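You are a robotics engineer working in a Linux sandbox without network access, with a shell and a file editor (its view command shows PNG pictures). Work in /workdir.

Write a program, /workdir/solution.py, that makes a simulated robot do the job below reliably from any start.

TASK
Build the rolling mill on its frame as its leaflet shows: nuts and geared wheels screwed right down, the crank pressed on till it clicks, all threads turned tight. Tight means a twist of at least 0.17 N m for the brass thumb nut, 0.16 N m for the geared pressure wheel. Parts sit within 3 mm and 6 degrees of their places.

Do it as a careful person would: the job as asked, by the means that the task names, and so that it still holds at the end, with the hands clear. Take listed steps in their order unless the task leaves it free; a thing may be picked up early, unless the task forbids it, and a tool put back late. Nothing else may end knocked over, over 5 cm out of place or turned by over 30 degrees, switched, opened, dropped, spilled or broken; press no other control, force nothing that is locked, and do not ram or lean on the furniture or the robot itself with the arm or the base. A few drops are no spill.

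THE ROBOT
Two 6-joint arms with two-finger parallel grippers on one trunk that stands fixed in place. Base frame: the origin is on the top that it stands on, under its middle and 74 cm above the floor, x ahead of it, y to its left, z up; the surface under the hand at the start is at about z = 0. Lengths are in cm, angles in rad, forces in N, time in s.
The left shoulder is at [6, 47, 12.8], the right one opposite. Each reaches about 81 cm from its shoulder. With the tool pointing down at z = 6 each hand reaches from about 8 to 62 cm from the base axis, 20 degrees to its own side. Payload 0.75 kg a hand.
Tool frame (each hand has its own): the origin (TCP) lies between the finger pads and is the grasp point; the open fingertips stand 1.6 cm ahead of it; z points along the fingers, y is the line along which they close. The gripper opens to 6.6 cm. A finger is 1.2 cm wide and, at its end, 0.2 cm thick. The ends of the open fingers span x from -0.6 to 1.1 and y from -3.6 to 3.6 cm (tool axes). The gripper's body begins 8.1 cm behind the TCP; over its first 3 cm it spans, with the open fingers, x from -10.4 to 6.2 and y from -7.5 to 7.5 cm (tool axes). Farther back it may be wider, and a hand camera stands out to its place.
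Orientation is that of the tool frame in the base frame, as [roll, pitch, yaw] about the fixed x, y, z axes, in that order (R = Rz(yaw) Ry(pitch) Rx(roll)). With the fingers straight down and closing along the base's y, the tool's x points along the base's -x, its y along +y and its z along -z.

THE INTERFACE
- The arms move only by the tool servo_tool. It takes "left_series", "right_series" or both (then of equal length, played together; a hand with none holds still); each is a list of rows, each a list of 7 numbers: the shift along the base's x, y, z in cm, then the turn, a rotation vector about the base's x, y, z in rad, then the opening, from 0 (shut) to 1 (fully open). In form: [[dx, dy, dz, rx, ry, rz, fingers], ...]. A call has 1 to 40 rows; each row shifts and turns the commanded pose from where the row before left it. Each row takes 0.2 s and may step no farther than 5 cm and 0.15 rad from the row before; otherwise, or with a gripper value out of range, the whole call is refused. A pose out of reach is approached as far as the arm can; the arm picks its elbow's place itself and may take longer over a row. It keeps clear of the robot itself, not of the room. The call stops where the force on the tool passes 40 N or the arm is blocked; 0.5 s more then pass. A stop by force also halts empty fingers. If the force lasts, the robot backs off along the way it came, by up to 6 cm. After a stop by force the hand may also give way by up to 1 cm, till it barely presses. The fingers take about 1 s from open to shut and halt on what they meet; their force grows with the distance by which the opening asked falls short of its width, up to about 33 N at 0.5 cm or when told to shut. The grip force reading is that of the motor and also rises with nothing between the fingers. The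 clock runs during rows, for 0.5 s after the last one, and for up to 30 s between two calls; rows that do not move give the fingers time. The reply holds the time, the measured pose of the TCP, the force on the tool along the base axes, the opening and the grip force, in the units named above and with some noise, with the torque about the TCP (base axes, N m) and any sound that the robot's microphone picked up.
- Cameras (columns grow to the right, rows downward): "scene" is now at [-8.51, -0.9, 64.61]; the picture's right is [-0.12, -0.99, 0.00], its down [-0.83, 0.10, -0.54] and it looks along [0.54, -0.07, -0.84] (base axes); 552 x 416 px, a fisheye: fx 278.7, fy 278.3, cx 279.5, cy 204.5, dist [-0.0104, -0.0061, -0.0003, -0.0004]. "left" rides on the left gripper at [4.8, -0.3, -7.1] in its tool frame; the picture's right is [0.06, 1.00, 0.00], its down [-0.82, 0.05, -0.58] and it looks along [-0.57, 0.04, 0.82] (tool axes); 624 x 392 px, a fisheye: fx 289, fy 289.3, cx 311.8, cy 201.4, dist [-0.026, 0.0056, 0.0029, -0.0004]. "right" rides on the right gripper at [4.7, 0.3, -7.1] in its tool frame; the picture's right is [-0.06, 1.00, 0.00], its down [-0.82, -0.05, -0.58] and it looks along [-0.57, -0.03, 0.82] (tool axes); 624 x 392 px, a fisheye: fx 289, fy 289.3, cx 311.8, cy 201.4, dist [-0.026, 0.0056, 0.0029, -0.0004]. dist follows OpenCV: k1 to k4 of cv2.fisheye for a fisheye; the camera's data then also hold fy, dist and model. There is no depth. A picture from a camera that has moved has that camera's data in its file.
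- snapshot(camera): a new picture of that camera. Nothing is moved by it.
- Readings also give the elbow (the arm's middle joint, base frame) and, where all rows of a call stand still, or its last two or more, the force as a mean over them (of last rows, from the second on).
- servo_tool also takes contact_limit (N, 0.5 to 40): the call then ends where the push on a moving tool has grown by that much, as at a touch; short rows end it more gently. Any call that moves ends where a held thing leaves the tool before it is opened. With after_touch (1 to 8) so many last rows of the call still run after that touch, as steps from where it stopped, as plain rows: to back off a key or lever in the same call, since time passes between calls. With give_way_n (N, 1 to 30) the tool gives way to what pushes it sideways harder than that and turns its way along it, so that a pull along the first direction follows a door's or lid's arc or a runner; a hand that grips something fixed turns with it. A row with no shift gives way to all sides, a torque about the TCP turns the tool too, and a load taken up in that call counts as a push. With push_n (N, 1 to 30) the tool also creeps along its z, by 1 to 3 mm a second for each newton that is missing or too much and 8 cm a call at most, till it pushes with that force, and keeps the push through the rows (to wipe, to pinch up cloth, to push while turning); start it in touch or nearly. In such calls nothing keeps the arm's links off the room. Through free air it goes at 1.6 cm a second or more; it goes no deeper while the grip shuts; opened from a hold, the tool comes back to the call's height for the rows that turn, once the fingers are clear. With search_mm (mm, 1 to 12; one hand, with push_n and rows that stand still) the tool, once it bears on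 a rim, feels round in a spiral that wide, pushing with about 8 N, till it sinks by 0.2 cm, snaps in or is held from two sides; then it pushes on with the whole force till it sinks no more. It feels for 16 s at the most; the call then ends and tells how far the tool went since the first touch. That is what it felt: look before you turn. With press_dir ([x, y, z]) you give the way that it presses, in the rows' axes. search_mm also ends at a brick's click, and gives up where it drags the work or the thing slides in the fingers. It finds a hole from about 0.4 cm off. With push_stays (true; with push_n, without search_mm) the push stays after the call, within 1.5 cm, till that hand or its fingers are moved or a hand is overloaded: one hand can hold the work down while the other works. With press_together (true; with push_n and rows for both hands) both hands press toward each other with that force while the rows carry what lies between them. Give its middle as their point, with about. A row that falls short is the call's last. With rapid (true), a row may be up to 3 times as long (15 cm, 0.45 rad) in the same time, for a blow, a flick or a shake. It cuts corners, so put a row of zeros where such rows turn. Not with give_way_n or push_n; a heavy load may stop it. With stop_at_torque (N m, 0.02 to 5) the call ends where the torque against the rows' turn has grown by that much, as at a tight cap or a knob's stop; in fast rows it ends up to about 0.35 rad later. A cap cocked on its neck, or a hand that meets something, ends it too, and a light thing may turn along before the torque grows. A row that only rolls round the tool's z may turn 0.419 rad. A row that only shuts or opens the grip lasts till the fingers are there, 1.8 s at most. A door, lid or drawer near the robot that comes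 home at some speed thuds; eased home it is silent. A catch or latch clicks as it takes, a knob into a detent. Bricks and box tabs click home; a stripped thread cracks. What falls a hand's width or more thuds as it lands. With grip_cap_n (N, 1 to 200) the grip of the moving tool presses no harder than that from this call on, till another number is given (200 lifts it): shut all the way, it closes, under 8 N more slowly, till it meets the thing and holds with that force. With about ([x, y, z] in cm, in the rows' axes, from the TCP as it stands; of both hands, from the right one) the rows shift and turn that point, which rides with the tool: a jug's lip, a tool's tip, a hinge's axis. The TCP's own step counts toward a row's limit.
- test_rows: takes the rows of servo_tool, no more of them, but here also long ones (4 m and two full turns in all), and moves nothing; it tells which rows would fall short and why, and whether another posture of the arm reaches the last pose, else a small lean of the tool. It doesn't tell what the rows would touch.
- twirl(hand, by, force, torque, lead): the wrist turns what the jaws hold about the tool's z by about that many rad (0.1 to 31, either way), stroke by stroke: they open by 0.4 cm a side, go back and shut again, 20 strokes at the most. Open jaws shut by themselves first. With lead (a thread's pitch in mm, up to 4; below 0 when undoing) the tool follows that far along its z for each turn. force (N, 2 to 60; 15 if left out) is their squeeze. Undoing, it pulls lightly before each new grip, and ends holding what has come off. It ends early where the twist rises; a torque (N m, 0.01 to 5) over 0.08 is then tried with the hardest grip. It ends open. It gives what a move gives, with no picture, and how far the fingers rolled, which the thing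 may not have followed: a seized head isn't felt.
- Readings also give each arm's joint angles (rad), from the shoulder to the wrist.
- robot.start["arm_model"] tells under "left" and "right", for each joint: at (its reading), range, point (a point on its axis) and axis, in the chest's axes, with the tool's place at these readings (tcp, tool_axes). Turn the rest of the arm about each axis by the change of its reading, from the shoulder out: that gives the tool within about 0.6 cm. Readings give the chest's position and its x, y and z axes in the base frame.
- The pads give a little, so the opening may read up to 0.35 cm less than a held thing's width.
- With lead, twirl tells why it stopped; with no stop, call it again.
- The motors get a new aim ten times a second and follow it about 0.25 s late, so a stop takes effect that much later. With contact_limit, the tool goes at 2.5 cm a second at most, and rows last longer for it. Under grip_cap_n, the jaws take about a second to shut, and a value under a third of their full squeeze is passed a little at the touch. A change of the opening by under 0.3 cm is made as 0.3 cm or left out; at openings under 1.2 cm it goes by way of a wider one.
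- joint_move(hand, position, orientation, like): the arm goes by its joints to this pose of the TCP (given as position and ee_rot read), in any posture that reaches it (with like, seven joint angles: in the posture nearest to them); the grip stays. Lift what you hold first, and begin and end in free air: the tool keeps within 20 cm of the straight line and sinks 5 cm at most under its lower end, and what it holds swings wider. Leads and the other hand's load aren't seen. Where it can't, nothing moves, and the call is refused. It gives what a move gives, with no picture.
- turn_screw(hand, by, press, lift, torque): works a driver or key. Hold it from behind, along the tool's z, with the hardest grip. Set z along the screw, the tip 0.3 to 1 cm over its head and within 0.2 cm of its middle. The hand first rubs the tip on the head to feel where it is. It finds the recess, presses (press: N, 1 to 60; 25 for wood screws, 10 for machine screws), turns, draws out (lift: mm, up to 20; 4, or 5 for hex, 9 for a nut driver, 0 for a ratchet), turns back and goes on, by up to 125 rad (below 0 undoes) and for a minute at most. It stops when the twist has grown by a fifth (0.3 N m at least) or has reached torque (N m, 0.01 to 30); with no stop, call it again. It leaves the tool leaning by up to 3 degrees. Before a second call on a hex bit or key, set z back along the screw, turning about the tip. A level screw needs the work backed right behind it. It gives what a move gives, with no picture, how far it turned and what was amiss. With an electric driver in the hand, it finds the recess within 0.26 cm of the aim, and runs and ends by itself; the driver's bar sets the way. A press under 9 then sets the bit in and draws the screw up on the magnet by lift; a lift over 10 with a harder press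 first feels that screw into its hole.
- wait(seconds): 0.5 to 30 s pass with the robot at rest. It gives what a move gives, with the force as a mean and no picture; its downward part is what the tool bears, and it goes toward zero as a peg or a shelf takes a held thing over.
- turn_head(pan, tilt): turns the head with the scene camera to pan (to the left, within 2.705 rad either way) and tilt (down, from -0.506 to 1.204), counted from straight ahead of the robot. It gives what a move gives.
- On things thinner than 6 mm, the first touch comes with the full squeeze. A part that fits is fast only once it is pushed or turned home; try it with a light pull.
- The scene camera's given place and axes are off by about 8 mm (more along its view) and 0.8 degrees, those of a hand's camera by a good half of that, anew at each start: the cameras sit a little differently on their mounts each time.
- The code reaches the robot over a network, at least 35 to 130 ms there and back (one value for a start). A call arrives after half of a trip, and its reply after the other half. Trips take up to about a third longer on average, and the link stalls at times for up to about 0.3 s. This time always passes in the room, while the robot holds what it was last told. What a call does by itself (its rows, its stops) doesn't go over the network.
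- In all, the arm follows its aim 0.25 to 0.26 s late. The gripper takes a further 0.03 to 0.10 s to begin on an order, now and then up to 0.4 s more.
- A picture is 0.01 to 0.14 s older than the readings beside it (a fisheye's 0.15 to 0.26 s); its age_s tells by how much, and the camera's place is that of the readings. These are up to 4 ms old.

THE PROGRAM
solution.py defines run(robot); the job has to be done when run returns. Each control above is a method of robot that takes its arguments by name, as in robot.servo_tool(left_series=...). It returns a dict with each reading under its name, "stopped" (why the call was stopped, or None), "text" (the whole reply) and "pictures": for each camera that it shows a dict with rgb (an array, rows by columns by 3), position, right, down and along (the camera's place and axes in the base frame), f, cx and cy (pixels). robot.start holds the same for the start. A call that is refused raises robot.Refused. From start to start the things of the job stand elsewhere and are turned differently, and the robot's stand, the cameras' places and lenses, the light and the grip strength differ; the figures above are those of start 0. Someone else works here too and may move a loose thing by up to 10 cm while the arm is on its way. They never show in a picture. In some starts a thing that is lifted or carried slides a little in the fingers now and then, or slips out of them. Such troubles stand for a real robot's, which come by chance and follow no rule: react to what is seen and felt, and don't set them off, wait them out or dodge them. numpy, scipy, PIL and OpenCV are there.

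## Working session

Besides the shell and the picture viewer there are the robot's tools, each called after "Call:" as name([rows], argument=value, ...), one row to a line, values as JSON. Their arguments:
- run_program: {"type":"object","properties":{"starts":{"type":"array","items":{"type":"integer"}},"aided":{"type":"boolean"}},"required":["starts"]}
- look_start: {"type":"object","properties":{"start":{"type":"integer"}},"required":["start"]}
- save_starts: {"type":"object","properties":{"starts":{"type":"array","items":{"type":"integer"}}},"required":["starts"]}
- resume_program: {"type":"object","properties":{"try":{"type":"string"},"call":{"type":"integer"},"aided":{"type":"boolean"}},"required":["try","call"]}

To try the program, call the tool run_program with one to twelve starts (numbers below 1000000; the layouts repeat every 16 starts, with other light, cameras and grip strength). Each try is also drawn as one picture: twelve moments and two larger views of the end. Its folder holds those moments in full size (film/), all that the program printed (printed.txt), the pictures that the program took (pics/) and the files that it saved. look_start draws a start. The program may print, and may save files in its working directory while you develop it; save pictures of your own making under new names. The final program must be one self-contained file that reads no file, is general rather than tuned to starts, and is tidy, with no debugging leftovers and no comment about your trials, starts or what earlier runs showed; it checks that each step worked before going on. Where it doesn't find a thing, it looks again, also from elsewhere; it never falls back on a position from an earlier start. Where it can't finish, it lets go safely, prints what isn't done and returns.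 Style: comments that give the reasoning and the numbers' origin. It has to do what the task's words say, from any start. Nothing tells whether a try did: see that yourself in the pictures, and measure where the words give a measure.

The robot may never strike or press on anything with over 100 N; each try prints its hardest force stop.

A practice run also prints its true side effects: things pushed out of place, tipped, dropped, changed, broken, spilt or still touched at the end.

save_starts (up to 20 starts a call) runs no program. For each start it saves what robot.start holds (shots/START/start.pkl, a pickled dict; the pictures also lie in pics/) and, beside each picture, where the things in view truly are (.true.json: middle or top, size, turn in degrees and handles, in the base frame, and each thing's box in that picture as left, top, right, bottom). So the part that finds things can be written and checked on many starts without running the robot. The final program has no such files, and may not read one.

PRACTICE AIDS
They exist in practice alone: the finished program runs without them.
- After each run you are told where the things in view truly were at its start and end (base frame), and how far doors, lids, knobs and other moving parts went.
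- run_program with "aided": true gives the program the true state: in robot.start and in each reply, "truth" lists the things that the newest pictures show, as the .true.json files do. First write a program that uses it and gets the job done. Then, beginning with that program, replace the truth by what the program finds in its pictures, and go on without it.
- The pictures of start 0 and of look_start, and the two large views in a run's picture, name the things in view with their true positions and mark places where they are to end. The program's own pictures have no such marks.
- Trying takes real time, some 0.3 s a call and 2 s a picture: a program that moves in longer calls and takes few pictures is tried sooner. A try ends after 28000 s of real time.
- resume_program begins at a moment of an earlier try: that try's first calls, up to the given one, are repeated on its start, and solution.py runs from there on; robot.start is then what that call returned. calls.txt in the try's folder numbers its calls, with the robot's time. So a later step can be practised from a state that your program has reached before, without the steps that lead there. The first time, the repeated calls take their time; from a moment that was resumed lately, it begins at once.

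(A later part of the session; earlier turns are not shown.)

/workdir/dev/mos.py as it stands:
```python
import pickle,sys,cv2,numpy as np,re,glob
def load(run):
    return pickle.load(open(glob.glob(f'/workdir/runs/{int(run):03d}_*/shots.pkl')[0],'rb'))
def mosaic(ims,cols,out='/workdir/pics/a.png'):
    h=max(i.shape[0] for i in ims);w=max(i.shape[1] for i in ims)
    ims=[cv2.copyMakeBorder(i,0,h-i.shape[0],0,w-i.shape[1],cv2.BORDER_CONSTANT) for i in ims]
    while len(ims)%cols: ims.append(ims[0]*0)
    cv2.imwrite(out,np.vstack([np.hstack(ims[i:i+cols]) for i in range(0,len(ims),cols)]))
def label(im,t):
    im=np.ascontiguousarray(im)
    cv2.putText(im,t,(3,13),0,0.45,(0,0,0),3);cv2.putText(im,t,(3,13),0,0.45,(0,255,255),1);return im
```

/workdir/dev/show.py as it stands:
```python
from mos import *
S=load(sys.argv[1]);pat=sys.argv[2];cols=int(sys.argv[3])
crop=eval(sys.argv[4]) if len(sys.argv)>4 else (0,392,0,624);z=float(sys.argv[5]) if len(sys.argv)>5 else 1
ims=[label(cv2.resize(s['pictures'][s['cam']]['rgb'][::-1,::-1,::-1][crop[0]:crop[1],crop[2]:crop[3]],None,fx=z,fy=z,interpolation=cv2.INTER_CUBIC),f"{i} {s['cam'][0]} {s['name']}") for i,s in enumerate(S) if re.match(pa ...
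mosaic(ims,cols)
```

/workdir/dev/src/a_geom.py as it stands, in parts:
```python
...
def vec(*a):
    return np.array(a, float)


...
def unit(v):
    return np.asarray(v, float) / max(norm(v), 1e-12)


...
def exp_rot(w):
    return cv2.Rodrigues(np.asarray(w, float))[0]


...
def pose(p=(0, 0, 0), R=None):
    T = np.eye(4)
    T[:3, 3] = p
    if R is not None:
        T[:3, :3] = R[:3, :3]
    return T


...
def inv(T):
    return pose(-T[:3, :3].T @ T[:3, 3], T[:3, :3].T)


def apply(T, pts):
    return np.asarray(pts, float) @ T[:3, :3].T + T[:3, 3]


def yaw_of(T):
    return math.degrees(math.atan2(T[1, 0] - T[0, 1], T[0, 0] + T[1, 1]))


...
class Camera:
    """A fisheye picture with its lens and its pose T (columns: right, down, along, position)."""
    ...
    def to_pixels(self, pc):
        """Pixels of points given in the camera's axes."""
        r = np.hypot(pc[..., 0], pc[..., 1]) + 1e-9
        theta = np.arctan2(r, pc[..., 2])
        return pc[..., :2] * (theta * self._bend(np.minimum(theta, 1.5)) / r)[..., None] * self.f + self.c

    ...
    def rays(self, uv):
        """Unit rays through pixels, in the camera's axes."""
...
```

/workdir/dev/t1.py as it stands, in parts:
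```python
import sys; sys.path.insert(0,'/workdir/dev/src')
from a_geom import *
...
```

View /workdir/pics/b.png

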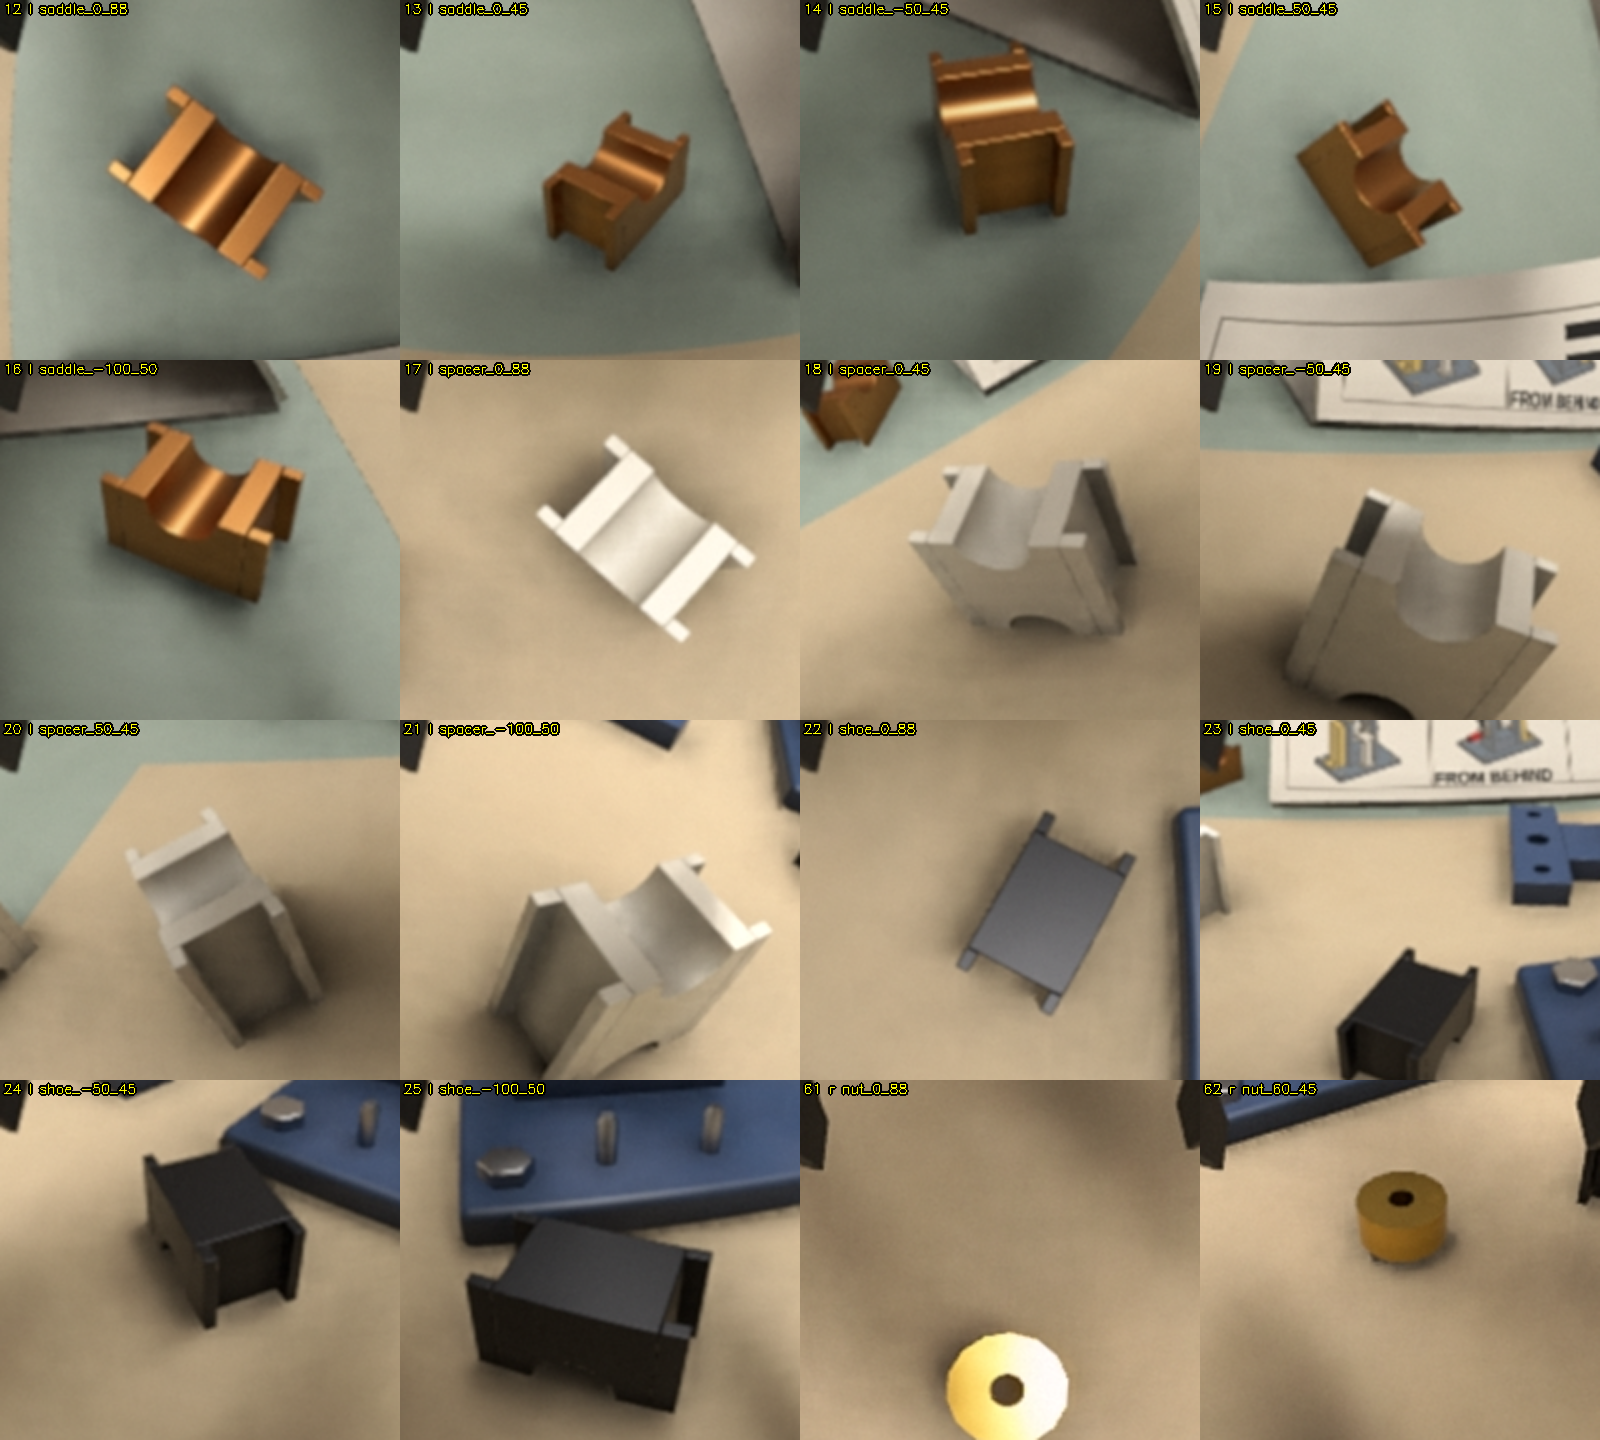

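View /workdir/pics/a.png

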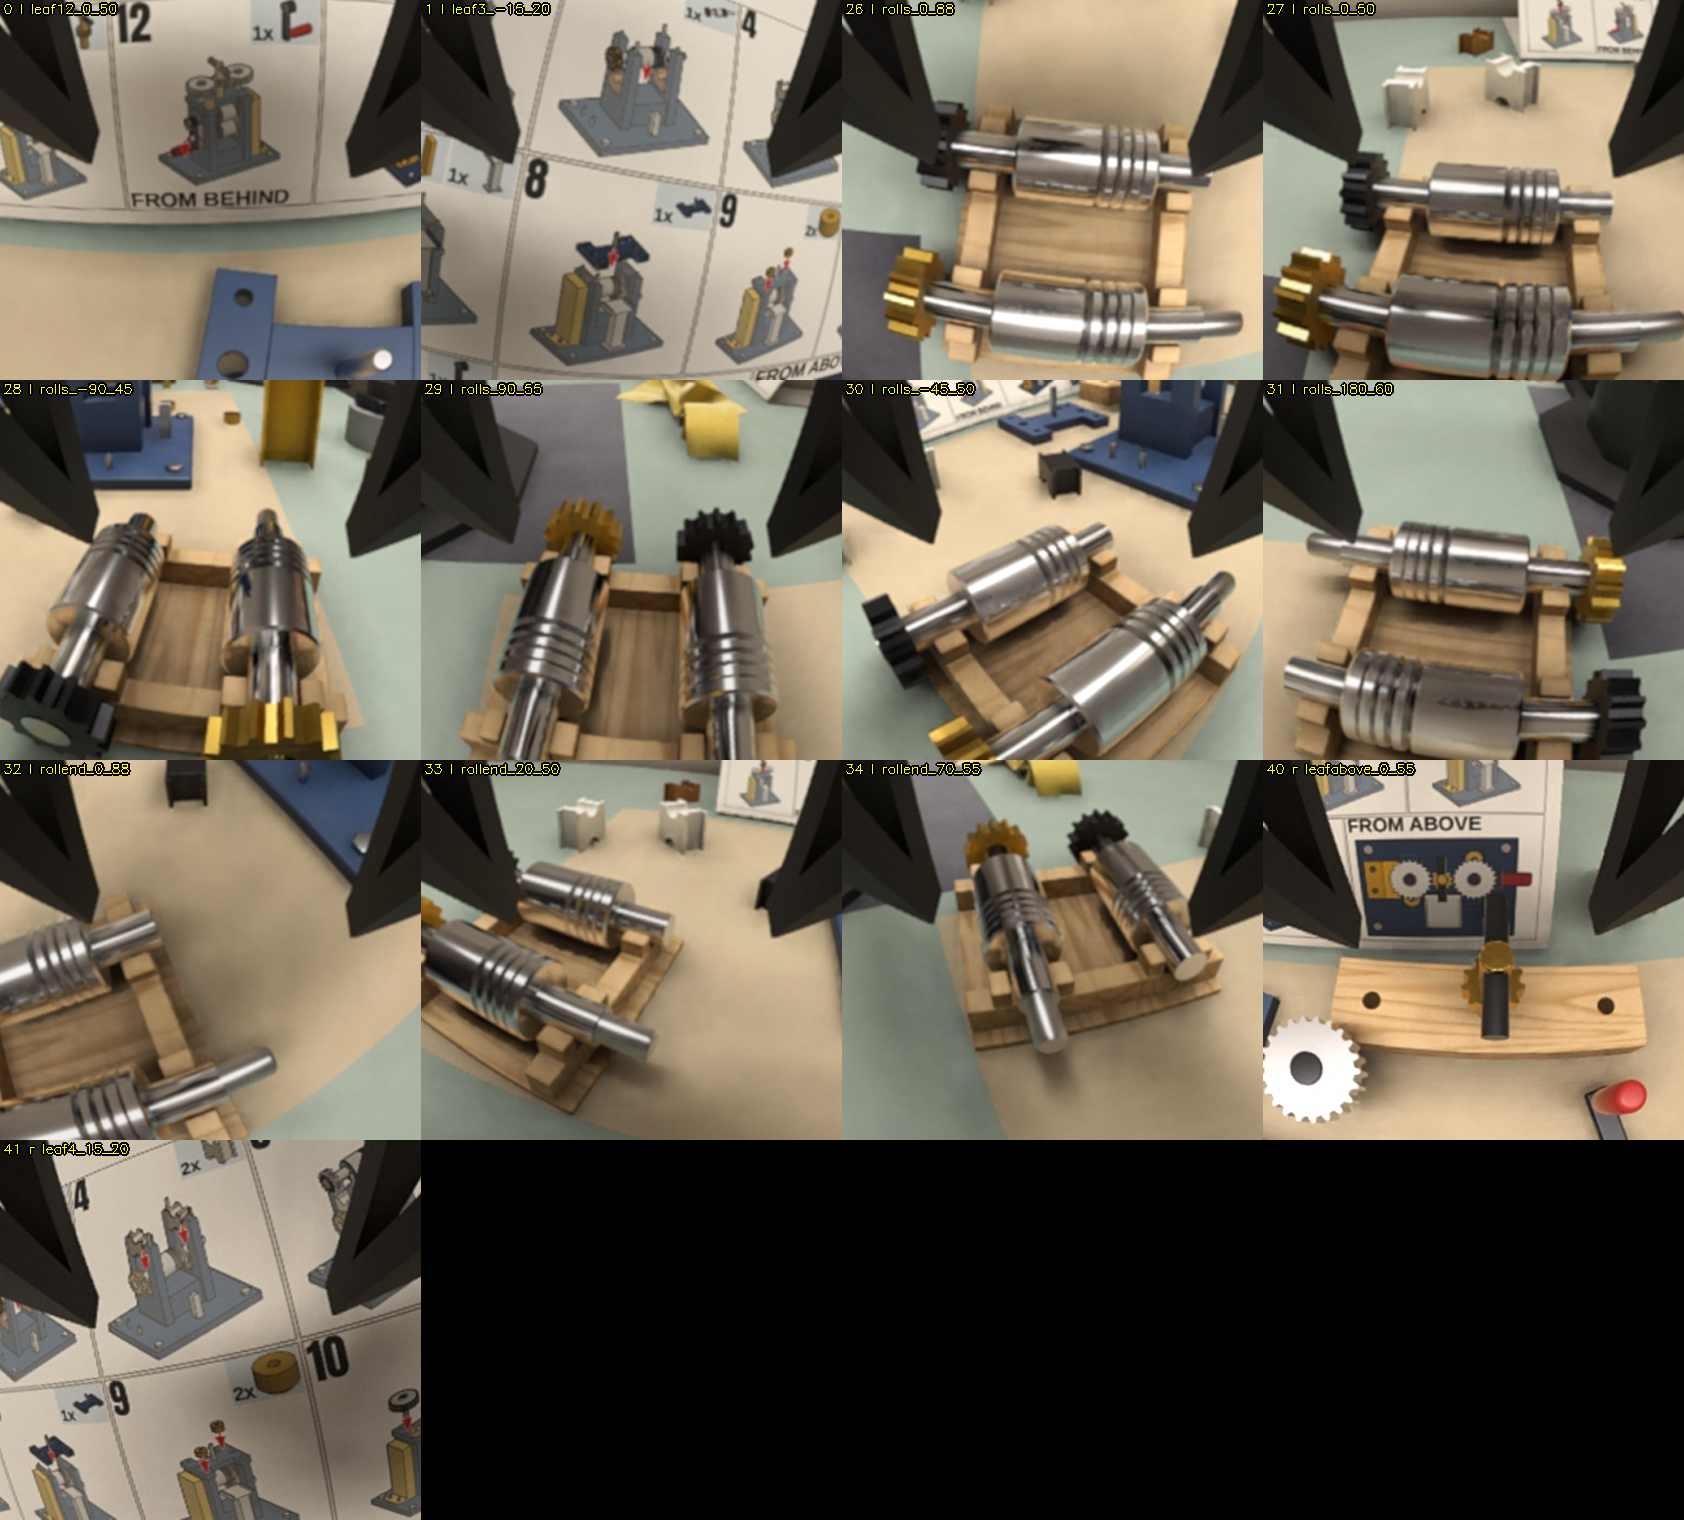

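```bash
cd /workdir/dev && python3 show.py 5 'guard|bridge|tee|wheel|crank|guide|hand' 5 132,392,182,442 1.25
```

```text
(no output)
```

View /workdir/pics/a.png

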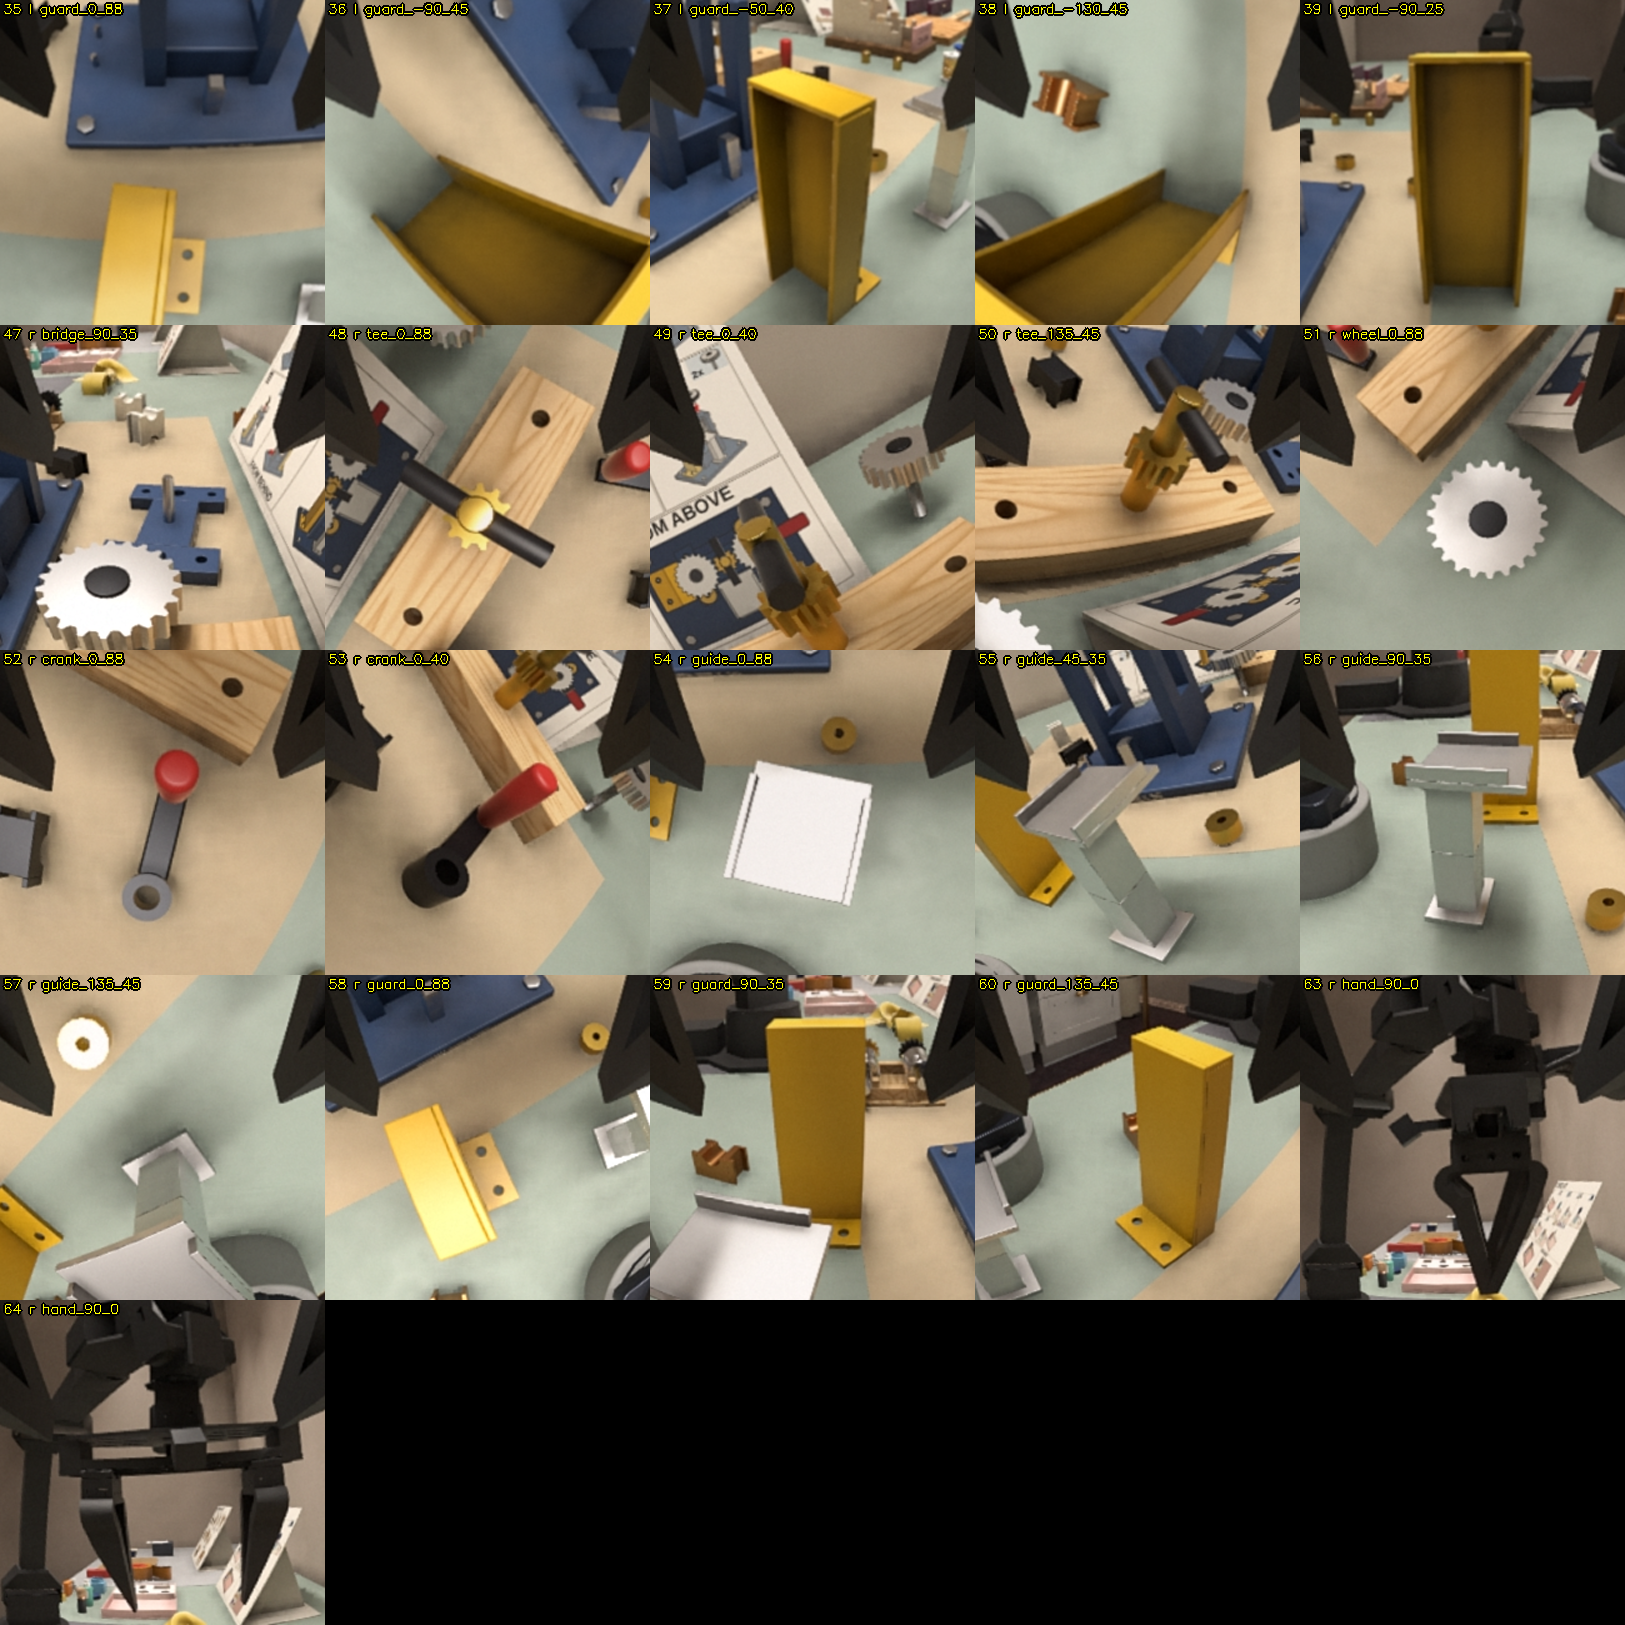

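```bash
cd /workdir/dev && cat > t2.py <<'E'
import sys; sys.path.insert(0,'/workdir/dev/src')
from a_geom import *
from mos import *
from scipy.optimize import least_squares
np.set_printoptions(precision=2,suppress=True,linewidth=160)
S=load(5)
O={2:dict(bBL=(98,155),bFL=(90,297),bFR=(327,296),bBR=(317,153),post=(218,291),sFL=(67,226),dFR=(353,226),sBR=(339,53),dBL=(105,76),pF=(97,187),cFL=(75,310),cFR=(342,309)),
10:dict(bBL=(137,826),bFL=(134,979),bFR=(374,964),post=(277,969),sFL=(187,956),dBL=(191,760),pB=(137,861),pF=(135,905),FLio=(168,908),FLii=(220,908),FLoi=(222,976),FLoo=(168,976),cFL=(117,993),cBL=(119,814)),
9:dict(bBR=(1324,621),bBL=(1588,665),dFR=(1382,373),sFL=(1583,372),dBL=(1593,503),post=(1470,502),pB=(1588,626),pF=(1586,587)),
7:dict(bFL=(744,449),bBL=(805,585),bBR=(569,660),pF=(767,507),pB=(785,546),sFL=(549,366),dBL=(574,497),dFR=(449,474),cFL=(754,435),cBL=(834,596)),
8:dict(bFR=(1123,463),sFL=(1149,520),dBL=(926,542),dFR=(1100,346),BLoi=(910,531),BLii=(971,531),BLio=(972,576),BLoo=(904,575),FLii=(1089,533),FLoo=(1160,577),FLio=(1088,578),seatBL=(1006,619),seatFL=(1069,618),cFR=(1137,451)),
45:dict(bBR=(476,1278),sBR=(720,1160),dFR=(687,1085),dBL=(812,1241)),
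42:dict(bFR=(1205,944),post=(1053,961),dFR=(975,793),bBR=(1146,803),cFR=(1235,953)),
11:dict(sFL=(694,757),sBR=(560,697),dFR=(659,719),BLoo=(496,822),BLio=(558,822),FLio=(654,821),FLoo=(717,821),seatBL=(579,970),seatFL=(644,970))}
names=sorted({k for o in O.values() for k in o if sum(k in p for p in O.values())>1});ids=list(O)
C={i:Camera(S[i]['pictures'][S[i]['cam']]) for i in ids}
def uv(p): return vec(623-((p[0]%419+.5)/1.15-.5+130),391-((p[1]%336+.5)/1.15-.5+100))
def tri(n):
    A=np.zeros((3,3));b=np.zeros(3)
    for i in ids:
        if n in O[i]:
            c=C[i];d=c.T[:3,:3]@c.rays(uv(O[i][n]));M=np.eye(3)-np.outer(d,d);A+=M;b+=M@c.T[:3,3]
    return np.linalg.solve(A,b)
x0=np.concatenate([np.zeros(6*len(ids))]+[tri(n) for n in names])
def res(x):
    r=[];P=x[6*len(ids):].reshape(-1,3)
    for k,i in enumerate(ids):
        d=x[6*k:6*k+6];c=C[i];T=pose(c.T[:3,3]+d[:3],exp_rot(d[3:])@c.T[:3,:3])
        r+=list(d[:3]/0.5)+list(d[3:]/0.05)
        for n,p in O[i].items():
            if n in names: r+=list(c.to_pixels(apply(inv(T),P[names.index(n)]))-uv(p))
    return np.array(r)
o=least_squares(res,x0,loss='soft_l1');print(o.cost)
for k,i in enumerate(ids): print(i,o.x[6*k:6*k+3],np.degrees(o.x[6*k+3:6*k+6]))
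P=dict(zip(names,o.x[6*len(ids):].reshape(-1,3)))
ex=unit(P['bBL']+P['bBR']-P['bFL']-P['bFR']);ey=P['bBL']+P['bFL']-P['bBR']-P['bFR'];ez=unit(np.cross(ex,ey));ey=np.cross(ez,ex)
F=pose((P['bBL']+P['bBR']+P['bFL']+P['bFR'])/4,np.array([ex,ey,ez]).T);print(F,yaw_of(F))
for n in names: print(n,apply(inv(F),P[n]))
E
python3 t2.py
```

```text
60.054318339953994
2 [-0.34  0.21 -0.25] [ 1.12 -0.98  0.75]
10 [-0.46  0.3  -0.19] [ 0.81 -1.03 -0.02]
9 [ 0.02 -0.3  -0.2 ] [ 0.67 -0.17  0.3 ]
7 [-0.28 -0.49  0.05] [ 0.59 -0.45 -0.14]
8 [ 0.18  0.02 -0.02] [ 0.99 -0.96  0.49]
45 [ 1.19 -0.13  0.31] [2.   3.73 1.15]
42 [0.07 0.19 1.19] [ 0.17  1.31 -0.5 ]
11 [ 0.15  0.08 -0.17] [ 0.49 -0.3   0.25]
[[ 1.   -0.02 -0.   30.48]
 [ 0.02  1.   -0.01  3.94]
 [ 0.    0.01  1.    2.67]
 [ 0.    0.    0.    1.  ]] 0.9139296958309017
BLio [ 2.99  4.13 12.99]
BLoo [ 4.96  4.31 12.99]
FLii [-0.12  2.7  12.74]
FLio [-0.03  4.14 13.11]
FLoo [-2.03  4.18 13.11]
bBL [ 5.44  8.35 -0.02]
bBR [ 5.48 -8.35  0.02]
bFL [-5.49  8.39  0.02]
bFR [-5.43 -8.39 -0.02]
cBL [ 6.68  9.76 -0.98]
cFL [-6.79  9.73 -0.51]
cFR [-6.72 -9.74 -0.28]
dBL [ 4.22  3.46 13.57]
dFR [-1.09 -4.63 13.8 ]
pB [2.89 8.11 0.61]
pF [-0.03  8.08  0.64]
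post [-4.   -0.64  3.39]
sBR [ 4.28 -4.59 14.89]
sFL [-1.16  3.45 15.03]
seatBL [2.88 4.19 4.08]
seatFL [-0.32  4.08  4.  ]
```

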